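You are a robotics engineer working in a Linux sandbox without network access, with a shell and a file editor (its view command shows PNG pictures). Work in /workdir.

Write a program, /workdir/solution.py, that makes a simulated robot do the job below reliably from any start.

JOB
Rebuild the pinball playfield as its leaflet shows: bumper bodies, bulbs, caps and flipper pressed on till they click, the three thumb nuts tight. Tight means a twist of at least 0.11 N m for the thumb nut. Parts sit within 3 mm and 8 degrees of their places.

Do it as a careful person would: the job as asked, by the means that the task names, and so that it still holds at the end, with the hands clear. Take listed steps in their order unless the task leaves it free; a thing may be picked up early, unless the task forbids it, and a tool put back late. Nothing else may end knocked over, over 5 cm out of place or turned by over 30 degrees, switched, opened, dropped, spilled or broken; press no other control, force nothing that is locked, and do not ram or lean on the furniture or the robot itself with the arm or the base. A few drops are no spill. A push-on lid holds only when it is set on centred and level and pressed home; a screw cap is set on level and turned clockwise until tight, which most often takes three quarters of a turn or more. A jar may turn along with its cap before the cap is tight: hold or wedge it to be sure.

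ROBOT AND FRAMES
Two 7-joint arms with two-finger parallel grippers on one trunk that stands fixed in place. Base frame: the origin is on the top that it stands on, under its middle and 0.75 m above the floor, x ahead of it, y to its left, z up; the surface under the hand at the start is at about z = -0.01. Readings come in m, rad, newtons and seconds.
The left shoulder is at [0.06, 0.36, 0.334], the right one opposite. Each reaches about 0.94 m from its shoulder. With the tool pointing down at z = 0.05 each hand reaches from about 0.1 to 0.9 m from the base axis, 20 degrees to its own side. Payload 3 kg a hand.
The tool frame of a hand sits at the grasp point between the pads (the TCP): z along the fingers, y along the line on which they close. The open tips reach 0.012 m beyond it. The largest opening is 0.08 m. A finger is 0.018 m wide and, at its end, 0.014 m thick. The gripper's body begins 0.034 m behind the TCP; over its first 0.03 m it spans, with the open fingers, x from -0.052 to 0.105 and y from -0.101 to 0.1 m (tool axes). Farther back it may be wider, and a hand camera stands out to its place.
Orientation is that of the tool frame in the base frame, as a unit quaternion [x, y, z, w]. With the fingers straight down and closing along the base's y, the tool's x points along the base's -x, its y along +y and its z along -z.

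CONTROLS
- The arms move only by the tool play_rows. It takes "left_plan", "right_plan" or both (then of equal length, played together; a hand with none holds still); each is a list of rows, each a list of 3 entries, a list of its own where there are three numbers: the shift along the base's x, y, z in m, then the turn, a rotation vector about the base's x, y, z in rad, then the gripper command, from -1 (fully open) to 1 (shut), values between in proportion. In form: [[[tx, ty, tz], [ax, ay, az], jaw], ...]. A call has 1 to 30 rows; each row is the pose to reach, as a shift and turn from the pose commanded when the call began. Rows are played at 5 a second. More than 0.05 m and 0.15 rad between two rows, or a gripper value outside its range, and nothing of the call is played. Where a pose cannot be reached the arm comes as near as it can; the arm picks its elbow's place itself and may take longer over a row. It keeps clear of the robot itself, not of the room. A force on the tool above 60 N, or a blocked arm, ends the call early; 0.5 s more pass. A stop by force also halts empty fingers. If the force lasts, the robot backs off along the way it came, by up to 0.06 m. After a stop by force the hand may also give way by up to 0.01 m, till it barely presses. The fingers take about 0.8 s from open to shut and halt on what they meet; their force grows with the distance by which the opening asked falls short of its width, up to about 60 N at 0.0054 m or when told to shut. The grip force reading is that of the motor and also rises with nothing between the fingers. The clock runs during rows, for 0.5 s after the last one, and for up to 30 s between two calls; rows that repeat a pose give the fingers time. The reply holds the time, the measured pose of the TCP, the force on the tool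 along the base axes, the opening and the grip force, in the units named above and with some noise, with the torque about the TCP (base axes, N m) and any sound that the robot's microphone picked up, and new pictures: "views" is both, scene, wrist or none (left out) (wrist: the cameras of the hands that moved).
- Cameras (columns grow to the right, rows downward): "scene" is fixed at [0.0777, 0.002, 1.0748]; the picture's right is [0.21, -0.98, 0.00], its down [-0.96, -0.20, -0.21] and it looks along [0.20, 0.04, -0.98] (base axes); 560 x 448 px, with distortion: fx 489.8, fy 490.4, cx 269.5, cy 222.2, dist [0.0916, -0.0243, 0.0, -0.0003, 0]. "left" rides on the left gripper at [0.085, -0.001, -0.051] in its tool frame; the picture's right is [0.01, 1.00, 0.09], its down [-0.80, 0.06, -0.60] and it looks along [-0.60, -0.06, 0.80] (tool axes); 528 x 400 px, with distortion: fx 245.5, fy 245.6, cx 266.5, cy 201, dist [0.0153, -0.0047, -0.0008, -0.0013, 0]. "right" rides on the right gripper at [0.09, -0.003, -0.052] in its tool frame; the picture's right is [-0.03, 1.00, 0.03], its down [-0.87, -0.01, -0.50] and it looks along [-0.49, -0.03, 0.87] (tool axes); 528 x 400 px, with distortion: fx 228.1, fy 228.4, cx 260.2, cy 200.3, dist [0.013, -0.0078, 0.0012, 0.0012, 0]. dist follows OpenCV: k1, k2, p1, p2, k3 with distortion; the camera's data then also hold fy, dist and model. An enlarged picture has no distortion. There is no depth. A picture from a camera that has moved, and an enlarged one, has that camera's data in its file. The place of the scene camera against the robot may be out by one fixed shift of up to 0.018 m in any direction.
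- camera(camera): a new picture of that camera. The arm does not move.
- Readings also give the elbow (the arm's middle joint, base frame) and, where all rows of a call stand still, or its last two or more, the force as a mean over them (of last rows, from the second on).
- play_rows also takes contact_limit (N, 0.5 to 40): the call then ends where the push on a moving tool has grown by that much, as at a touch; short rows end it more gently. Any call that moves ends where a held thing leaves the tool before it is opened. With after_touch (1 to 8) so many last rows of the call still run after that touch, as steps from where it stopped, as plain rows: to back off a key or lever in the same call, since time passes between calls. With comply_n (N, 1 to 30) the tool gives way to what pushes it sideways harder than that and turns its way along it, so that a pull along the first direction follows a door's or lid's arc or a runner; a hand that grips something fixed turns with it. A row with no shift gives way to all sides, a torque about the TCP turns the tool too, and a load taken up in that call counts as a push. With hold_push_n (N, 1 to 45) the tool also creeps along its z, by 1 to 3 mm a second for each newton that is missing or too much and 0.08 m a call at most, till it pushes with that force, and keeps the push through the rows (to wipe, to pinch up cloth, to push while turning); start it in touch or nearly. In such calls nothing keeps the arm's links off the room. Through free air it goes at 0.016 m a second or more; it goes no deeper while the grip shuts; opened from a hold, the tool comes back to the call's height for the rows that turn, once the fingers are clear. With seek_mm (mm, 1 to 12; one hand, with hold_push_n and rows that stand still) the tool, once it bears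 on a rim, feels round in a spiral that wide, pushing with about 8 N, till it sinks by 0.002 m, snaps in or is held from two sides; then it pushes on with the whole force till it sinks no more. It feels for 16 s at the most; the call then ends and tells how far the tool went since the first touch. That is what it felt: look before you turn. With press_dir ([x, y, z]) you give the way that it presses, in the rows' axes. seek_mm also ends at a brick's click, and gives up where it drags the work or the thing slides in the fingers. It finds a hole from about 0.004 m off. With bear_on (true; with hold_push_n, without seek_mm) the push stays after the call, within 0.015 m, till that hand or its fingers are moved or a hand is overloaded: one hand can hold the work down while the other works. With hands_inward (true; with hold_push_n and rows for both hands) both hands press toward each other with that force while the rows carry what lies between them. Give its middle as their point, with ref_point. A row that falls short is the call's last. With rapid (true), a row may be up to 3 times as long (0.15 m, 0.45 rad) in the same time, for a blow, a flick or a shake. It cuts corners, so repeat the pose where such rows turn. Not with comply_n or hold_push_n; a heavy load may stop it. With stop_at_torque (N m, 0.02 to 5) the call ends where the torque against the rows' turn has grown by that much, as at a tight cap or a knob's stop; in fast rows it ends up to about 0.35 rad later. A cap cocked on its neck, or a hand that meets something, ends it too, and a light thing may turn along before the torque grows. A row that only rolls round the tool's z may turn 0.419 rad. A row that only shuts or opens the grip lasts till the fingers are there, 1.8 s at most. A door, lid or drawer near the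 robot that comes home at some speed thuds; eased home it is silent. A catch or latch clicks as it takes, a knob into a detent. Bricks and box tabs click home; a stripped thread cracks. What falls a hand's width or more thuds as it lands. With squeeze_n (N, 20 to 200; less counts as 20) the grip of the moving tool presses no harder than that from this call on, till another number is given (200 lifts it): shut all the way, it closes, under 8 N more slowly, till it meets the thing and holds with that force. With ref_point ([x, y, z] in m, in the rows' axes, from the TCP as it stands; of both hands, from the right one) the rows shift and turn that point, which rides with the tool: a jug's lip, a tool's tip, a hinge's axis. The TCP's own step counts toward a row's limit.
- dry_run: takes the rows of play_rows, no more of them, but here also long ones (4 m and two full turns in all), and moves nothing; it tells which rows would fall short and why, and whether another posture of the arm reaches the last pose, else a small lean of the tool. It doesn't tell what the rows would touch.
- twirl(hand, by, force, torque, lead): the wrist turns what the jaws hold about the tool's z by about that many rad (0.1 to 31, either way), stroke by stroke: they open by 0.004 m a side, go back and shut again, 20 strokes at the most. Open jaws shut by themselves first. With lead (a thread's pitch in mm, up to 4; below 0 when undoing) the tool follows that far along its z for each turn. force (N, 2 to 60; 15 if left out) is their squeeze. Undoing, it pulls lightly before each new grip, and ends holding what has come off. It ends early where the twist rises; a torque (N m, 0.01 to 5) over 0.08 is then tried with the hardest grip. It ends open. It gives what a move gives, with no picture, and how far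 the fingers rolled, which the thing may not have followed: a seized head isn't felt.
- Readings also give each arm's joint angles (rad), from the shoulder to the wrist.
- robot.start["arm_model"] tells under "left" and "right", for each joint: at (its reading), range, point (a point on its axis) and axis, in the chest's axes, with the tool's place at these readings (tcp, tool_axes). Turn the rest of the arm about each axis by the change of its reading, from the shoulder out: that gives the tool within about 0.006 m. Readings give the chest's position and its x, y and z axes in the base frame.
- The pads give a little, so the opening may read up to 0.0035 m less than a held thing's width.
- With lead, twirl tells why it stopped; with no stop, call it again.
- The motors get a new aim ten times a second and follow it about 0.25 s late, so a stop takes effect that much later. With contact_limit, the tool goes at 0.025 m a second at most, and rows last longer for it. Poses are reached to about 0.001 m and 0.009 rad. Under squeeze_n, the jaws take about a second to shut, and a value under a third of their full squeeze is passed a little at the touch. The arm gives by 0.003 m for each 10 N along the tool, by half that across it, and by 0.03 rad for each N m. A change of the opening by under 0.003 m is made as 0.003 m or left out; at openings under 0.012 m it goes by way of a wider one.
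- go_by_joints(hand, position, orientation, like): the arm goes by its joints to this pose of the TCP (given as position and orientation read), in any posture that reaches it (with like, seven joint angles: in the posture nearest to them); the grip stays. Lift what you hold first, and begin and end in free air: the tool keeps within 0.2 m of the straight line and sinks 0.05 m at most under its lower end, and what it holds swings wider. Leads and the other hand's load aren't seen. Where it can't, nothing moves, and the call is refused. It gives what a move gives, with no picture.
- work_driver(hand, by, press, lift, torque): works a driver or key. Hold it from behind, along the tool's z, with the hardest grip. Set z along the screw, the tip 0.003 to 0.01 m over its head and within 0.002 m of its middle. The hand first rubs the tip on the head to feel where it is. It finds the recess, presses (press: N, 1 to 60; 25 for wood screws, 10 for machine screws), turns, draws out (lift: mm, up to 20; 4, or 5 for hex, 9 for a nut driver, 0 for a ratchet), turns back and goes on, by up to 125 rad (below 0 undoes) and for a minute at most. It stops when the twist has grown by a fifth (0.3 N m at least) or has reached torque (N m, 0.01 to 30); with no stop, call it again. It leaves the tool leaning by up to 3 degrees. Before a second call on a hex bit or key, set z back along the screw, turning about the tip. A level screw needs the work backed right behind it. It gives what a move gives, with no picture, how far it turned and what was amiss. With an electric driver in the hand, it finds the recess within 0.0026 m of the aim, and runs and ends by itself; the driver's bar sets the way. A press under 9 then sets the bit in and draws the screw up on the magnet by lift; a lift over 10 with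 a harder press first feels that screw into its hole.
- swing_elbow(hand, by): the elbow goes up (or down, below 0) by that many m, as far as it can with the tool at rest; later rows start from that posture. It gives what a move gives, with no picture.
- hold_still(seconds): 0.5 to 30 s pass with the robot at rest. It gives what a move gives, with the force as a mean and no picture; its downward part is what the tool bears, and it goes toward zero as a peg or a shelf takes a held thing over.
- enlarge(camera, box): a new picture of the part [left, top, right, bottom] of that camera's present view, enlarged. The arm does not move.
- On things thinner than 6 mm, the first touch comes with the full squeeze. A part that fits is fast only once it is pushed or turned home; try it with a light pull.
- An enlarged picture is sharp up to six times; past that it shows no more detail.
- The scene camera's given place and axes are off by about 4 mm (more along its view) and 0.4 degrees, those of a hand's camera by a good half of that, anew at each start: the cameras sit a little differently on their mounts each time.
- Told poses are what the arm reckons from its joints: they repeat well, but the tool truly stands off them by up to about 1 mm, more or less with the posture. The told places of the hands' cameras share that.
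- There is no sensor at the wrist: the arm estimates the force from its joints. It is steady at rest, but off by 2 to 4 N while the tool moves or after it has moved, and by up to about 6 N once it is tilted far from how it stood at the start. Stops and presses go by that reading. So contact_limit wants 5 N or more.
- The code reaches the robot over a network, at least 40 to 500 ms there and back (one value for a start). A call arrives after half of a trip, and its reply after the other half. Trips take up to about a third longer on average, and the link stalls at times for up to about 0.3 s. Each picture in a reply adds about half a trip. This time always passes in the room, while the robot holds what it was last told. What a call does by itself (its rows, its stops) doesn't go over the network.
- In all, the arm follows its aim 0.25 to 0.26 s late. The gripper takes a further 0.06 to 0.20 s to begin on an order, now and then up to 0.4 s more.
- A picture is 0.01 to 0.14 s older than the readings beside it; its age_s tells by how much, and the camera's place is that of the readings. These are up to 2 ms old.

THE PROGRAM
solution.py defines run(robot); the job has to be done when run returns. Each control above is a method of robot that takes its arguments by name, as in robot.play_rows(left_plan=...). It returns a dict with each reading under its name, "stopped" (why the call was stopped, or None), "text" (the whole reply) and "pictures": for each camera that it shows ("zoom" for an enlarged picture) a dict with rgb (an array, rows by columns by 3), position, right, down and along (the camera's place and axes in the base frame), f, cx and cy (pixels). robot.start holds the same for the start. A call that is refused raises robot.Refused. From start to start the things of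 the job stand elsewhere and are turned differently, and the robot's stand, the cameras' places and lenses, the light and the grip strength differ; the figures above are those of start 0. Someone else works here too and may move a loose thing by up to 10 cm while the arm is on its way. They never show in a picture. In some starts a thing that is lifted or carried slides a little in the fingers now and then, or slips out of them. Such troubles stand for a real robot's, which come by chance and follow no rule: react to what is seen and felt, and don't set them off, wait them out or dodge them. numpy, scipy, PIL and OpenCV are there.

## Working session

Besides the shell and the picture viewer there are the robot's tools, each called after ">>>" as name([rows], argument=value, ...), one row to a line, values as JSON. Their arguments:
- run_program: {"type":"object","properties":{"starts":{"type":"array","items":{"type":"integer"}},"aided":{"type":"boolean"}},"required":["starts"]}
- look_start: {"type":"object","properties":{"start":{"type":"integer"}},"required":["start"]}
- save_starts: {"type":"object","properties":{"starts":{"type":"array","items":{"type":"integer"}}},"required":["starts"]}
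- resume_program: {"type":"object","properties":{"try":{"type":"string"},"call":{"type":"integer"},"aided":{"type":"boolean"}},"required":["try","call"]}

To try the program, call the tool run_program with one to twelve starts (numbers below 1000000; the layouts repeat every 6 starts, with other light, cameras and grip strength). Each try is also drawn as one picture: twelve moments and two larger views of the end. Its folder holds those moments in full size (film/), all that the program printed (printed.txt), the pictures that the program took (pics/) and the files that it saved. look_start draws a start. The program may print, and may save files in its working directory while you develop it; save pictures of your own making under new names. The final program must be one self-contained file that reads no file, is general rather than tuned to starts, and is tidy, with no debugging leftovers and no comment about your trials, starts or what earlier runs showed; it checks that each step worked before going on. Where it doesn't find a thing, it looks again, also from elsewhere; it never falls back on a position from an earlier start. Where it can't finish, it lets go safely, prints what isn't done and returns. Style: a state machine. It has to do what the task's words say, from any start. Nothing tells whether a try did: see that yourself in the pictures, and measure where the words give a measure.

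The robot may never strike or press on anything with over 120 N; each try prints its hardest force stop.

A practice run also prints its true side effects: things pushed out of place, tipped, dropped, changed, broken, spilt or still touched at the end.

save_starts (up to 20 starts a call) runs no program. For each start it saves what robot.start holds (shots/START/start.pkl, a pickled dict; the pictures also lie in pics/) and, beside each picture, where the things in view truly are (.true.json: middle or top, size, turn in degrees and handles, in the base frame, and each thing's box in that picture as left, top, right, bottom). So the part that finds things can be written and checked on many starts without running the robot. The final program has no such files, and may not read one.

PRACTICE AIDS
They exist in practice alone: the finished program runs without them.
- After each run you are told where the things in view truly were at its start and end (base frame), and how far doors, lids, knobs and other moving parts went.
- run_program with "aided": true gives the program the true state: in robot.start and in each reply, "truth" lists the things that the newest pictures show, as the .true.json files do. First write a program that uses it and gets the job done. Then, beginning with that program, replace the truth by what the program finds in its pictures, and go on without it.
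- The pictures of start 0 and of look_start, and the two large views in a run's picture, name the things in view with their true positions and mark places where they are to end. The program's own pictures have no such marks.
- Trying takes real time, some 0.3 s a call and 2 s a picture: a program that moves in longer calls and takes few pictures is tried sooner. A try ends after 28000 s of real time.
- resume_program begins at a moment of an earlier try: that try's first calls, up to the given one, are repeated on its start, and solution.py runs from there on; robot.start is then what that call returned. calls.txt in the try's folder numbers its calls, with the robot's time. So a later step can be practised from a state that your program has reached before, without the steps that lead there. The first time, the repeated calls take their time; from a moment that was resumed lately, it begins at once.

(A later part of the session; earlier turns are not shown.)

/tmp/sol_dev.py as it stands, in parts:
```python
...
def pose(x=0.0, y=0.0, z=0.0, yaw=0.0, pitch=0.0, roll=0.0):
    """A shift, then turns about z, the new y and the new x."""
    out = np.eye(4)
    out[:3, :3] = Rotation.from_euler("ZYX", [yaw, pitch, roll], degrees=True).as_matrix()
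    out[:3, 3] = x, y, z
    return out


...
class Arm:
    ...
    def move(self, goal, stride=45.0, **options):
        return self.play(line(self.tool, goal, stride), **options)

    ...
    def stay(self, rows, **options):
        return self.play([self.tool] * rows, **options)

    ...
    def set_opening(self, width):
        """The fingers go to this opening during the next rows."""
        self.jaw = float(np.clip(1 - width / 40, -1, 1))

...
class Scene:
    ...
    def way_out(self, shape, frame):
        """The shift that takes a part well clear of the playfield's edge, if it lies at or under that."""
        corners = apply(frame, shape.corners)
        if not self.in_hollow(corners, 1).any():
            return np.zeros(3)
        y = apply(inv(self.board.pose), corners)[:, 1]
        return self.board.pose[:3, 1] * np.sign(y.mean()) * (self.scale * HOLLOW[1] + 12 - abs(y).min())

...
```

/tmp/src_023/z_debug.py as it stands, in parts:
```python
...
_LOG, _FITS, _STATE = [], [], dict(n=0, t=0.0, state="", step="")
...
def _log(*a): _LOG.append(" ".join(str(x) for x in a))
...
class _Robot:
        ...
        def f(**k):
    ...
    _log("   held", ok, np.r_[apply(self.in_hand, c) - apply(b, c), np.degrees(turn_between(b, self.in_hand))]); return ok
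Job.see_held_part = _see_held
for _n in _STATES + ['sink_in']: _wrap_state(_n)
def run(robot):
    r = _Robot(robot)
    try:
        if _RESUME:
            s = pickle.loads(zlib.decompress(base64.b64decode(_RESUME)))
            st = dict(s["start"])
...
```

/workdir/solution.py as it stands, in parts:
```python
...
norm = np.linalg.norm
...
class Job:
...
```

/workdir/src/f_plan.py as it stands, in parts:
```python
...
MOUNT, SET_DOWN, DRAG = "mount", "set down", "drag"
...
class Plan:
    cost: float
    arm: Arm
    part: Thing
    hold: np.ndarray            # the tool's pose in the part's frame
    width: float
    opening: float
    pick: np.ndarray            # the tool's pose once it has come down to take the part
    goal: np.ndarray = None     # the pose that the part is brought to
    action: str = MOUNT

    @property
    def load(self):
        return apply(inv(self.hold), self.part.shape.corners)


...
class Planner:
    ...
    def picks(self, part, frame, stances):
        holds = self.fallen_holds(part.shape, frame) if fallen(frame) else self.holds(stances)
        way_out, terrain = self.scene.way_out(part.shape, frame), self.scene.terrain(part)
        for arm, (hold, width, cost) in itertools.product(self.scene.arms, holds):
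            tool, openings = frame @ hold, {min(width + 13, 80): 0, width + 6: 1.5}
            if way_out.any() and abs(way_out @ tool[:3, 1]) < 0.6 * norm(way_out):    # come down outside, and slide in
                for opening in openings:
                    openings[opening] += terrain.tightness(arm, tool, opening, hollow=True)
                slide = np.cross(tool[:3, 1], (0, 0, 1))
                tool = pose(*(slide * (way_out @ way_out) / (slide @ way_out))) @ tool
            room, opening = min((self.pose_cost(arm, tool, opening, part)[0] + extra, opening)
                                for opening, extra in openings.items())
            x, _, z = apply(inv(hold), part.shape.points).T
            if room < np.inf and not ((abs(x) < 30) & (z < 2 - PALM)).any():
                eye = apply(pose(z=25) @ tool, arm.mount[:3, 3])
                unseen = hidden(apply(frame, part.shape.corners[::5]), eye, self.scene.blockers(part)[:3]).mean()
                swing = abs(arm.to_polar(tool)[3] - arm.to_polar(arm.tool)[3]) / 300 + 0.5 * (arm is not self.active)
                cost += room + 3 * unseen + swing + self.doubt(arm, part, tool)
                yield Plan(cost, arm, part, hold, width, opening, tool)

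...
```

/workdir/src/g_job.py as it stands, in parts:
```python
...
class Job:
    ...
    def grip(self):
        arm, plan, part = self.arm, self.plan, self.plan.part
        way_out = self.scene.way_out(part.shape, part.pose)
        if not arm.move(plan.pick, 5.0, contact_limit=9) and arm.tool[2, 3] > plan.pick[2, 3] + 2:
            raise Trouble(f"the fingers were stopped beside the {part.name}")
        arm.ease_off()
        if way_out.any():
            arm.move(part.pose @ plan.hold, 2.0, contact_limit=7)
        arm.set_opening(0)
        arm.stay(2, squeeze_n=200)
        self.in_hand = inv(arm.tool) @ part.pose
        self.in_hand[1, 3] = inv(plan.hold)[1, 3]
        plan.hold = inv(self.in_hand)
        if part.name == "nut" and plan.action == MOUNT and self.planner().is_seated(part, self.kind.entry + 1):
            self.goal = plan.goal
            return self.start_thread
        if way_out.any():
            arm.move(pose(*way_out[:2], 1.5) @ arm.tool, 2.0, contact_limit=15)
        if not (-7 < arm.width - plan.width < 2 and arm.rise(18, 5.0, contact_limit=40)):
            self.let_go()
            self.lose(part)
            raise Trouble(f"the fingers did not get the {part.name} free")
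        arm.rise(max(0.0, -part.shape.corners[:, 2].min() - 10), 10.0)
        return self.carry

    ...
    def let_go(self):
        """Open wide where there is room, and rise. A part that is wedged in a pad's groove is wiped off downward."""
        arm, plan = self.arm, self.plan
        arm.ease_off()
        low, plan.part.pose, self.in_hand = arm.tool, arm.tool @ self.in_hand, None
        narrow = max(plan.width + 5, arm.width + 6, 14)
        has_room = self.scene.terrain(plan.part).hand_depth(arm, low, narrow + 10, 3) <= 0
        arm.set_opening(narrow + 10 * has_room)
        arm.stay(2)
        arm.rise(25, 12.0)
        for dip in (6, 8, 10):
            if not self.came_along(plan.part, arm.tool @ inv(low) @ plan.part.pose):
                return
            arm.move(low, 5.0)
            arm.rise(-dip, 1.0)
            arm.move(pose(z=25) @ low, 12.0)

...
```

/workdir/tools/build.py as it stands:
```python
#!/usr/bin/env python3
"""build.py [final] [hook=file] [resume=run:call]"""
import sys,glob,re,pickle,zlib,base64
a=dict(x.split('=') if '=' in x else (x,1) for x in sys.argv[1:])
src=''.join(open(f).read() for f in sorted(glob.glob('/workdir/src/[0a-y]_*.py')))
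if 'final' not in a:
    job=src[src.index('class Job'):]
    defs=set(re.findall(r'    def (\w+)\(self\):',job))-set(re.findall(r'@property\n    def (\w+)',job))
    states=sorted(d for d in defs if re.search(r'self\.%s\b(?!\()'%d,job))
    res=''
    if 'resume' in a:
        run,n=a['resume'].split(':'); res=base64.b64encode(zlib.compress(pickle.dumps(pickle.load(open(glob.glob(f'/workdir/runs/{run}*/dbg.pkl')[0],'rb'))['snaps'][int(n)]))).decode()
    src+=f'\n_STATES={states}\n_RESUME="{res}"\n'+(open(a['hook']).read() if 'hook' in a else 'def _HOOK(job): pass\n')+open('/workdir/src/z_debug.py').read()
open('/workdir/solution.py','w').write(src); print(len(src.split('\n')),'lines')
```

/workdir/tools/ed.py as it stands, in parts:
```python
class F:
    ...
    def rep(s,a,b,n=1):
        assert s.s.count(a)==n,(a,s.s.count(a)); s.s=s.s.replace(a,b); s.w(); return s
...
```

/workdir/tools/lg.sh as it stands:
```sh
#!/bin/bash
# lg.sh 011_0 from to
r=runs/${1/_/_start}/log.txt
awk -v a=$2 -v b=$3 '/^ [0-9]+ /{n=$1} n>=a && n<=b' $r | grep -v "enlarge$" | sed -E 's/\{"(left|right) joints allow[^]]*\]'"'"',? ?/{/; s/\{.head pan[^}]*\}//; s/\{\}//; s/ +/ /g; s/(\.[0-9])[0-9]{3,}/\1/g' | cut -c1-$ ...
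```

```bash
cd /workdir && grep CAME runs/031_start51/log.txt | cut -c1-120; grep -A4 "CAME.*True" runs/031_start51/log.txt | grep play_ | cut -c1-110 | head -12
```

```text
CAME cap False [0.93] 0.7
CAME cap True [0.95] 0.0
CAME cap False [0.92] 7.5
CAME cap False [0.95] 1.6
CAME cap False [0.92] 0.7
CAME cap False [0.94] 0.6
CAME cap False [0.94] 0.6
CAME cap False [0.93] 0.9
CAME cap False [0.92] 0.3
CAME cap True [0.95] 0.0
CAME cap False [0.89] 7.3
CAME cap True [0.94] 0.0
CAME cap False [0.99] 7.6
CAME cap False [0.97] 0.5
CAME target False [0.85] 0.5
CAME flipper True [0.79] 0.0
CAME flipper False [0.83] 6.6
CAME flipper False [0.85] 0.3
CAME flipper False [0.93] 0.4
CAME flipper False [0.95] 0.9
CAME flipper True [0.71] 0.0
CAME flipper True [0.86] 0.0
CAME flipper False [0.93] 7.0
CAME flipper False [0.86] 6.9
CAME flipper True [0.81] 0.0
CAME flipper False [0.95] 7.8
CAME flipper True [0.81] 0.0
CAME flipper True [0.85] 0.0
CAME flipper False [0.94] 6.6
CAME flipper False [0.94] 7.1
CAME flipper True [0.81] 0.0
CAME flipper True [0.87] 0.0
CAME flipper False [0.93] 7.4
CAME flipper False [0.94] 1.7
CAME flipper False [0.95] 2.3
CAME flipper False [0.95] 0.3
CAME flipper False [0.95] 0.3
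 46 t642.7 play_ l (5, [-0.4, 0.0, -24.3])  P [342.4, 82.1, 50.9] F [0.4, -0.2, 1.7] w 70.4  
 47 t644.9 play_ l (7, [0.0, 0.0, -6.0])  P [342.6, 81.5, 45.7] F [-1.0, 0.9, 1.3] w 70.4  
 48 t646.2 play_ l (3, [0.1, 0.3, 30.5])  P [342.1, 81.9, 76.1] F [-0.3, 0.1, -1.2] w 70.4  
 207 t883.6 play_ l (5, [0.6, -0.6, -24.5])  P [342.8, 81.8, 50.6] F [-1.3, 0.5, 1.2] w 70.4  
 208 t885.7 play_ l (7, [0.0, 0.0, -6.0])  P [342.4, 81.7, 44.2] F [-0.7, 0.7, 0.0] w 70.4  
 209 t887.1 play_ l (3, [0.2, 0.4, 31.5])  P [342.7, 82.2, 75.8] F [-0.3, 0.7, -1.6] w 70.4  
 233 t922.2 play_ l (5, [0.5, -0.1, -24.7])  P [343.4, 82.1, 51.2] F [0.5, -0.1, 2.4] w 70.1  
 234 t924.3 play_ l (7, [0.0, 0.0, -6.0])  P [343.3, 82.3, 45.1] F [-0.9, 0.1, -0.1] w 70.1  
 235 t925.9 play_ l (3, [-0.1, -0.3, 30.9])  P [343.2, 81.6, 75.3] F [-0.4, 0.0, -1.6] w 70.1  
 323 t1061.4 play_ l (5, [0.7, -0.8, -22.8])  P [363.2, 108.3, 52.8] F [1.0, 0.6, -0.4] w 76.9  
 324 t1063.6 play_ l (7, [0.0, 0.0, -6.0])  P [363.2, 108.5, 46.6] F [1.2, 0.7, 0.7] w 76.9  
 325 t1064.9 play_ l (3, [0.0, 0.2, 31.1])  P [363.6, 108.6, 78.7] F [1.3, 0.5, -2.1] w 76.9  
```

```bash
cd /workdir && sed -i 's/for dip in (6, 8, 10):/for dip in (7, 8, 9, 10):/' src/g_job.py && tools/lg.sh 026_45 676 735 190 | grep -v "fit#" | head -64; for s in 42 43 45; do grep -B3 "passed its limit" runs/026_start$s/log.txt | cut -c1-170; done
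```

```text
 676 t1151.1 play_ l (2, [0.5, -1.7, 0.3]) P [329.2, -92.1, 80.1] F [-2.6, 0.1, 2.1] w 27.6 
 677 t1201.1 twirl l {'by': 12.5, 'force': 20, 'torque': 0.16, 'lead': 1.0} P [328.3, -92.2, 79.6] F [-2.2, -1.6, 3.0] w 26.9 {'fingers rolled': '12.566', 'strokes': '5'} 
 678 t1202.2 play_ l (2, [0.2, 0.3, -1.7]) P [328.5, -91.6, 78.1] F [-2.6, -0.9, 1.5] w 26.9 
 679 t1252.2 twirl l {'by': 12.5, 'force': 20, 'torque': 0.16, 'lead': 1.0} P [328.4, -92.2, 77.6] F [-1.0, 0.3, 2.4] w 25.9 {'fingers rolled': '12.566', 'strokes': '5'} 
 680 t1253.0 play_ l (1, [0.1, 0.3, -0.9]) P [328.3, -92.4, 76.6] F [-1.7, -1.1, 3.0] w 25.9 
 681 t1285.2 twirl l {'by': 12.5, 'force': 20, 'torque': 0.16, 'lead': 1.0} P [328.0, -92.4, 75.5] F [-0.1, 0.4, -0.5] w 25.9 {'fingers rolled': '3.386', 'strokes': '4'} STOP the twist at th
 682 t1286.4 play_ l (3, [0.0, 0.0, 25.0]) P [328.5, -91.6, 101.0] F [-1.4, -0.3, 0.5] w 25.9 
 683 t1288.0 play_ l (5, [0.0, 0.0, 0.0]) P [329.0, -92.0, 101.0] F [-0.7, -0.7, -0.8] w 25.9 
== verify brass nut at (107, -52) (after call 683)
 seated [-0.14 0.11 -0.09 -0. 0.35 -0.06]
== choose brass nut at (70, -72) (after call 684)
 685 dry every row is in reach
 plan 22.2 left SET DOWN [266.5 -59.76 8.6 -8.25 -25. 0. ] [357.51 103.48 47.83 35.38 -25. 0. ] cpu 3.2
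== approach brass nut at (70, -72) (after call 685)
 686 t1295.6 play_ l (17, [-72.2, 33.6, 30.7]) P [256.4, -58.8, 130.8] F [-1.8, -1.9, 1.5] w 31.0 
 688 t1298.3 play_ l (9, [0.3, -0.0, -103.9]) P [256.8, -58.5, 28.0] F [-1.6, 1.0, 1.2] w 31.0 
 690 t1299.5 play_ l (1, [-1.4, 0.1, -8.2]) P [255.4, -58.6, 18.8] F [0.4, 0.2, 3.0] w 31.0 
== grip brass nut at (70, -72) (after call 690)
 691 t1300.7 play_ l (3, [-0.0, 0.2, -10.2]) {'contact_limit': 9} P [255.2, -58.4, 9.1] F [-0.2, 0.7, 3.8] w 31.0 
 692 t1302.1 play_ l (2, [0.0, 0.0, 0.0]) {'squeeze_n': 200} P [255.1, -58.2, 8.9] F [-0.2, 0.6, 3.6] w 0.0 
 693 t1303.7 play_ l (2, [0.0, 0.0, 0.0]) P [255.1, -58.3, 8.8] F [-0.2, 0.8, 3.6] w 33.1 
 694 t1304.9 play_ l (3, [0.0, 0.0, 25.0]) P [254.7, -58.1, 33.6] F [-1.4, -2.2, 2.0] w 33.1 
!! grip: the fingers did not get the nut free
== recover brass nut at (70, -72) (after call 694)
 695 t1308.2 play_ l (13, [0.0, 0.0, 98.2]) P [254.7, -57.8, 131.8] F [-0.9, 0.6, -1.3] w 33.1 
== look_again brass nut at (70, -72) (after call 695)
 696 dry every row is in reach
 697 t1310.9 play_ l (8, [89.3, -19.4, 120.2]) P [344.1, -77.5, 252.7] F [-1.7, 0.8, 1.2] w 79.9 
== choose brass nut at (70, -72) (after call 697)
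== find_lost_part brass nut at (70, -72) (after call 697)
 698 dry every row is in reach
 699 t1312.4 play_ l (4, [-0.1, 0.3, -0.7]) P [343.9, -77.4, 251.5] F [-2.7, -1.4, 2.0] w 79.9 
 702 dry every row is in reach
 703 t1315.0 play_ l (5, [6.4, 2.6, -83.3]) P [350.5, -74.4, 168.8] F [-2.3, 0.5, 3.2] w 79.9 
 705 dry every row is in reach
 706 t1319.8 play_ l (7, [-83.3, 17.7, 14.4]) P [267.2, -56.7, 182.5] F [-1.4, -1.7, 1.1] w 79.9 
== choose brass nut at (70, -72) (after call 707)
 708 dry every row is in reach
 plan 23.3 left SET DOWN [268.84 -60.04 8.68 -7.58 -25. -0.25] [357.51 103.48 47.83 35.38 -25. 0. ] cpu 2.8
== approach brass nut at (70, -72) (after call 708)
 709 t1326.7 play_ l (5, [-10.4, -1.7, -50.8]) P [257.1, -58.7, 132.2] F [-2.0, 0.3, 2.1] w 24.0 
 711 t1329.4 play_ l (9, [-0.6, 0.3, -105.3]) P [256.3, -58.7, 26.8] F [-2.7, 1.0, 2.1] w 24.0 
 713 t1330.6 play_ l (1, [-0.7, 0.1, -6.8]) P [255.7, -58.0, 20.1] F [-1.0, 1.0, 2.7] w 24.0 
== grip brass nut at (70, -72) (after call 713)
 714 t1331.8 play_ l (3, [-0.1, -0.6, -11.2]) {'contact_limit': 9} P [255.2, -58.3, 8.6] F [-0.8, 1.1, 3.0] w 24.0 
 715 t1333.8 play_ l (7, [12.5, -1.9, 0.2]) {'contact_limit': 7} P [268.5, -60.8, 8.6] F [-4.2, 0.5, 2.4] w 24.0 
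 716 t1335.0 play_ l (2, [0.0, 0.0, 0.0]) {'squeeze_n': 200} P [268.4, -60.9, 8.6] F [-4.1, 0.4, 2.4] w 15.4 
 717 t1336.8 play_ l (6, [-10.8, 1.8, 1.5]) {'contact_limit': 15} P [257.2, -59.2, 9.7] F [-0.5, -3.3, 0.8] w 15.4 
 718 t1338.2 play_ l (4, [0.0, 0.0, 18.0]) {'contact_limit': 40} P [257.2, -58.4, 28.3] F [-2.4, -1.5, 0.4] w 15.4 
 719 t1339.0 play_ l (1, [0.0, 0.0, 0.0]) P [257.3, -58.5, 28.2] F [-2.4, -1.6, 0.5] w 15.4 
== carry brass nut at (70, -72) (after call 719)
 720 t1341.8 play_ l (11, [100.9, 162.4, 109.1]) P [358.1, 103.4, 137.5] F [-1.3, -1.2, 1.9] w 15.4 
 held True [-0.14 0.23 0.06 -0.3 -0.16 0. ]
== set_down brass nut at (70, -72) (after call 721)
 722 t1344.5 play_ l (7, [0.1, 0.3, -77.9]) P [358.5, 104.1, 59.3] F [0.3, 1.0, 2.8] w 15.4 
== sink_in brass nut at (70, -72) (after call 722)
 723 t1345.7 play_ l (3, [0.0, 0.0, -6.7]) {'contact_limit': 8} P [357.9, 103.8, 52.8] F [-0.9, -0.5, 4.5] w 15.4 
 724 t1348.2 play_ l (8, [0.0, 0.0, -7.2]) {'contact_limit': 8} P [358.2, 103.7, 47.9] F [-1.1, -2.6, 4.1] w 15.4 STOP stopped in row 8 (left hand): contact
 725 t1350.4 play_ l (8, [0.0, 0.0, 0.0]) {'hold_push_n': 12, 'press_dir': [-0.0, 0.0, -1.0]} P [358.3, 103.5, 47.9] F [-1.6, -1.1, 11.9] w 15.4 
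 off [ 0.18 -0.05 0.26 0.13 0.17 -0.01]
 726 t1351.2 play_ l (1, [0.0, 0.0, 2.4]) P [358.2, 103.5, 47.9] F [-2.2, -2.1, 4.8] w 15.4 
 727 t1352.4 play_ l (2, [0.0, 0.0, 0.0]) P [358.3, 103.5, 47.8] F [-1.7, -1.8, 5.3] w 32.4 
 728 t1353.6 play_ l (3, [0.0, 0.0, 25.0]) P [358.3, 103.9, 73.3] F [-2.0, 1.1, 0.9] w 32.4 
== choose brass nut at (70, -72) (after call 728)
 286 t452.8 play_ l (8, [0.0, -0.3, -11.3]) {'contact_limit': 6} P [439.5, 114.3, 104.5] F [1.0, 0.0, 0.1] w 0.0  STOP stopped in row 8 (left hand): contact
 287 t455.1 play_ l (8, [0.0, 0.0, 0.0]) {'hold_push_n': 12, 'press_dir': [-0.0, 0.0, -1.0]} P [440.3, 113.9, 104.0] F [-1.4, 1.2, 12.2] w 0.0  
 288 t457.5 play_ l (8, [0.0, 0.0, 0.0]) {'hold_push_n': 28, 'press_dir': [-0.18042954777562753, 0.11666517879732985, -0.9766444667050899]} P [441.2, 113.0, 103.1] F [0.7
 289 t458.7 play_ l (8, [0.0, 0.0, 0.0]) {'hold_push_n': 45, 'press_dir': [-0.18036093033322867, 0.11677123131860276, -0.9766444667050899]} P [441.5, 112.6, 103.2] F [0.8
   off [ 0.19  0.21  0.18 -0.27 -0.13  0.23]
 127 t170.3 play_ r (1, [0.0, 0.0, 1.9])  P [415.0, 24.3, 49.7] F [-2.0, -0.5, 7.5] w 26.6  
 128 t171.1 play_ r (1, [0.0, 0.0, 1.0])  P [415.0, 24.2, 49.7] F [-1.0, 0.8, 4.8] w 26.6  
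 129 t172.7 play_ r (2, [0.0, 0.0, 0.0])  P [415.1, 24.2, 50.0] F [-1.3, -0.8, -2.3] w 28.2  STOP stopped in row 1 (right hand): the force on the tool passed its limit at
--
 291 t388.7 play_ l (8, [0.0, 0.0, 0.0]) {'hold_push_n': 12, 'press_dir': [-0.0, 0.0, -1.0]} P [411.5, 109.0, 104.9] F [-0.4, 1.5, 14.1] w 0.0  
 292 t390.9 play_ l (8, [0.0, 0.0, 0.0]) {'hold_push_n': 28, 'press_dir': [-0.17484661030507137, 0.12487693349516919, -0.9766444667050899]} P [412.1, 109.2, 104.1] F [1.1
 293 t393.1 play_ l (8, [0.0, 0.0, 0.0]) {'hold_push_n': 45, 'press_dir': [-0.17499423745341805, 0.12466997438207462, -0.9766444667050899]} P [412.5, 108.9, 103.7] F [-0.
 294 t394.6 play_ l (5, [0.0, 0.0, -3.0])  P [410.5, 109.6, 103.1] F [-4.0, 2.6, 8.7] w 6.4 {'heard': 'snap'} STOP stopped in row 5 (left hand): the force on the tool pas
 314 t452.3 play_ l (8, [-0.3, -0.0, -10.7]) {'contact_limit': 6} P [449.4, 68.5, 109.0] F [0.1, -0.6, 5.1] w 0.0  STOP stopped in row 7 (left hand): contact
 315 t454.5 play_ l (8, [0.0, 0.0, 0.0]) {'hold_push_n': 12, 'press_dir': [-0.0, 0.0, -1.0]} P [449.9, 68.2, 108.8] F [-2.1, 0.4, 13.0] w 0.0  
 316 t456.7 play_ l (8, [0.0, 0.0, 0.0]) {'hold_push_n': 28, 'press_dir': [-0.17203752948442522, 0.12871936180398785, -0.9766444667050899]} P [450.9, 67.6, 108.1] F [-3.2
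 317 t458.0 play_ l (8, [0.0, 0.0, 0.0]) {'hold_push_n': 45, 'press_dir': [-0.17206880948910272, 0.12867754448750288, -0.9766444667050899]} P [449.6, 67.6, 108.2] F [-1.0
```

```bash
cd /workdir && cat > tools/e_.py <<'EOF'
from ed import *
F('f_plan.py').rep('''    action: str = MOUNT
''','''    action: str = MOUNT
    way_out: tuple = ()         # the shift that first takes the part clear of the playfield's edge
''')
F('f_plan.py').rep("yield Plan(cost, arm, part, hold, width, opening, tool)","yield Plan(cost, arm, part, hold, width, opening, tool, way_out=tuple(way_out))")
g=F('g_job.py')
g.rep('''        way_out = self.scene.way_out(part.shape, part.pose)
        if not arm.move(plan.pick''','''        if not arm.move(plan.pick''')
g=F('g_job.py'); g.rep('''        if way_out.any():
            arm.move(part.pose @ plan.hold''','''        if any(plan.way_out):
            arm.move(part.pose @ plan.hold''')
g=F('g_job.py'); g.rep('''        if way_out.any():
            arm.move(pose(*way_out[:2], 1.5)''','''        if any(plan.way_out):
            arm.move(pose(*plan.way_out[:2], 1.5)''')
g=F('g_job.py'); g.rep('''        arm.set_opening(narrow + 10 * has_room)
        arm.stay(2)
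''','''        arm.set_opening(narrow + 10 * has_room)
        if not arm.stay(2):         # a stop halts the fingers, too
            arm.stay(2)
''')
EOF
python3 tools/e_.py; grep -n "way_out" src/*.py | cut -c1-160; python3 tools/build.py; python3 tools/st.py 026 2>/dev/null | grep -E "target|shield" | cut -c1-150
```

```text
src/e_scene.py:113:    def way_out(self, shape, frame):
src/f_plan.py:26:    way_out: tuple = ()         # the shift that first takes the part clear of the playfield's edge
src/f_plan.py:102:        way_out, terrain = self.scene.way_out(part.shape, frame), self.scene.terrain(part)
src/f_plan.py:105:            if way_out.any() and abs(way_out @ tool[:3, 1]) < 0.6 * norm(way_out):    # come down outside, and slide in
src/f_plan.py:109:                tool = pose(*(slide * (way_out @ way_out) / (slide @ way_out))) @ tool
src/f_plan.py:118:                yield Plan(cost, arm, part, hold, width, opening, tool, way_out=tuple(way_out))
src/g_job.py:457:        if any(plan.way_out):
src/g_job.py:467:        if any(plan.way_out):
src/g_job.py:468:            arm.move(pose(*plan.way_out[:2], 1.5) @ arm.tool, 2.0, contact_limit=15)
1990 lines
41 target 428 hand .83(-.6 -.7 -.6 -.3 -.8 -.8) sin(-.1 .3 .1) seat .89(.3 .2 -.3 0 -.7 -.4)
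41 shield 597 hand .87(.2 -.2 -.2 .3 .1 -.1) sin(.9 .4 -.1) seat .89(.5 0 -.3 0 -.2 .1)
42 target 403 hand .86(-.2 0 0 .3 -.6 0) sin(-.2 .1 .7) seat .88(.3 -.1 0 .2 -.7 -.4)
42 shield 543 hand .85(.6 -.7 -.1 .4 0 -.2) sin(.6 .6 -.4) seat .87(.2 .9 -.3 .2 -.1 0)
43 target 428 hand .80(-.2 .2 .2 .1 0 -.6) sin(-.3 .1 .2) seat .91(-.3 .1 .1 -.1 1.4 -.3)
43 shield 573
43 shield 597 hand .86(.2 -.2 -.1 .3 .1 -.1) sin(.5 .2 -.3) seat .94(.8 -.2 0 -.4 -.3 .1)
44 target 443 hand .79(-.1 -.2 .1 .5 -.8 1.5) hand .82(-.1 .3 -.3 -.2 .1 -2.1) sin(.4 .1 .7) seat .80(.8 -.3 -.1 -.7 -1.0 -.3)
44 shield 587 hand .89(.1 -.2 -.1 .1 -.1 0) sin(1.0 .2 -.2) seat .87(0 -.2 -.3 0 -.2 .1)
45 target 434 hand .78(-.4 0 -.3 1.2 .2 -.9) hand .82(.3 -.5 0 -.2 -.6 1.9) sin(-.2 .8 .5) seat .89(-.7 .1 .2 1.1 1.2 -.2)
45 shield 599 hand .88(0 -.3 .4 .4 1.5 .2) sin(.3 .8 -.5) seat .93(.2 .3 -.2 .1 -.3 0)
46 target 408 hand .88(-.4 -.4 -.3 .2 -1.9 .6) sin(.1 .1 .9) seat .92(.5 -.2 -.4 .3 -.3 .4)
46 shield 552 hand .85(.6 -.4 -.1 .5 0 .2) sin(.7 1.1 0) seat .91(.1 .4 -.2 -.1 -.3 0)
47 target 418 hand .83(0 -.5 -.1 2.1 1.1 .3) hand .81(-.3 -.3 -.6 -.1 -1.7 -.3) sin(-.5 .9 .4) seat .88(.1 .1 -.2 -.3 -.5 -.1)
47 shield 560 hand .89(0 -.8 .1 .4 .1 .4) sin(.6 .4 .1) seat .91(.8 .1 -.1 .3 -.2 .1)
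48 target 411 hand .87(-.1 -.1 -.8 -1.0 -1.2 .7) sin(.3 .6 .7) seat .89(.6 .2 -.8 -1.1 -1.4 -.1)
48 shield 549 hand .92(.3 -.3 -.4 .3 -.1 -.1) sin(.4 .5 -.2) seat .91(-.1 .1 -.1 0 -.2 0)
49 target 428 hand .79(-.1 -.1 -.3 .2 .3 -.3) sin(0 .5 .2) seat .89(-.4 -.1 -.1 .3 -.5 -.3)
49 shield 579
49 shield 616 hand .84(.5 .6 -.2 .3 .2 .2) sin(.7 .3 0) seat .77(.1 -.5 .1 0 -.1 .4)
50 target 443 hand .78(-.2 .3 -.8 .1 -1.6 1.8) sin(.7 .3 .7) seat .83(1.0 .5 -.3 -.6 -1.1 .2)
50 shield 584 hand .85(.2 -.1 -.5 .3 -.1 .3) sin(.6 .8 -.1) seat .90(.3 .7 -.1 .1 -.2 .1)
51 target 414 hand .81(0 -.2 .1 1.3 1.2 -.5) hand .82(-.1 .1 0 -.1 -1.7 .1) sin(-.7 -.1 0) seat .90(-.7 .1 0 -.8 1.2 -.1)
52 target 406 hand .82(-.1 .1 -.2 -.1 -.6 .9) sin(.3 .5 .4) seat .92(.2 .2 .4 -.7 -.2 -.3)
52 shield 545 hand .86(.8 -.3 -.3 .4 0 .1) sin(1.0 .1 -.2) seat .93(1.0 0 -.1 -.1 -.2 0)
```

```bash
cd /workdir && python3 - <<'EOF'
p='/workdir/src/z_debug.py'; s=open(p).read()
if '_came' not in s:
    s=s.replace("Job.see_held_part = _see_held\n","""Job.see_held_part = _see_held
_ca = Job.came_along
def _came(self, part, raised):
    before = part.pose; n = len(_FITS); out = _ca(self, part, raised)
    _log("   CAME", part.name, out, np.round([f['support'] for f in _FITS[n:]], 2), round(norm((part.pose - before)[:3, 3]), 1)); return out
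Job.came_along = _came
""")
    open(p,'w').write(s)
EOF
python3 tools/build.py && python3 -c "import ast;ast.parse(open('/workdir/solution.py').read())" && rm -rf /tmp/src_032 && cp -r src /tmp/src_032; df -h /workdir | tail -1
```

```text
1995 lines
/dev/vda        252G  5.5G   76G   7% /
```

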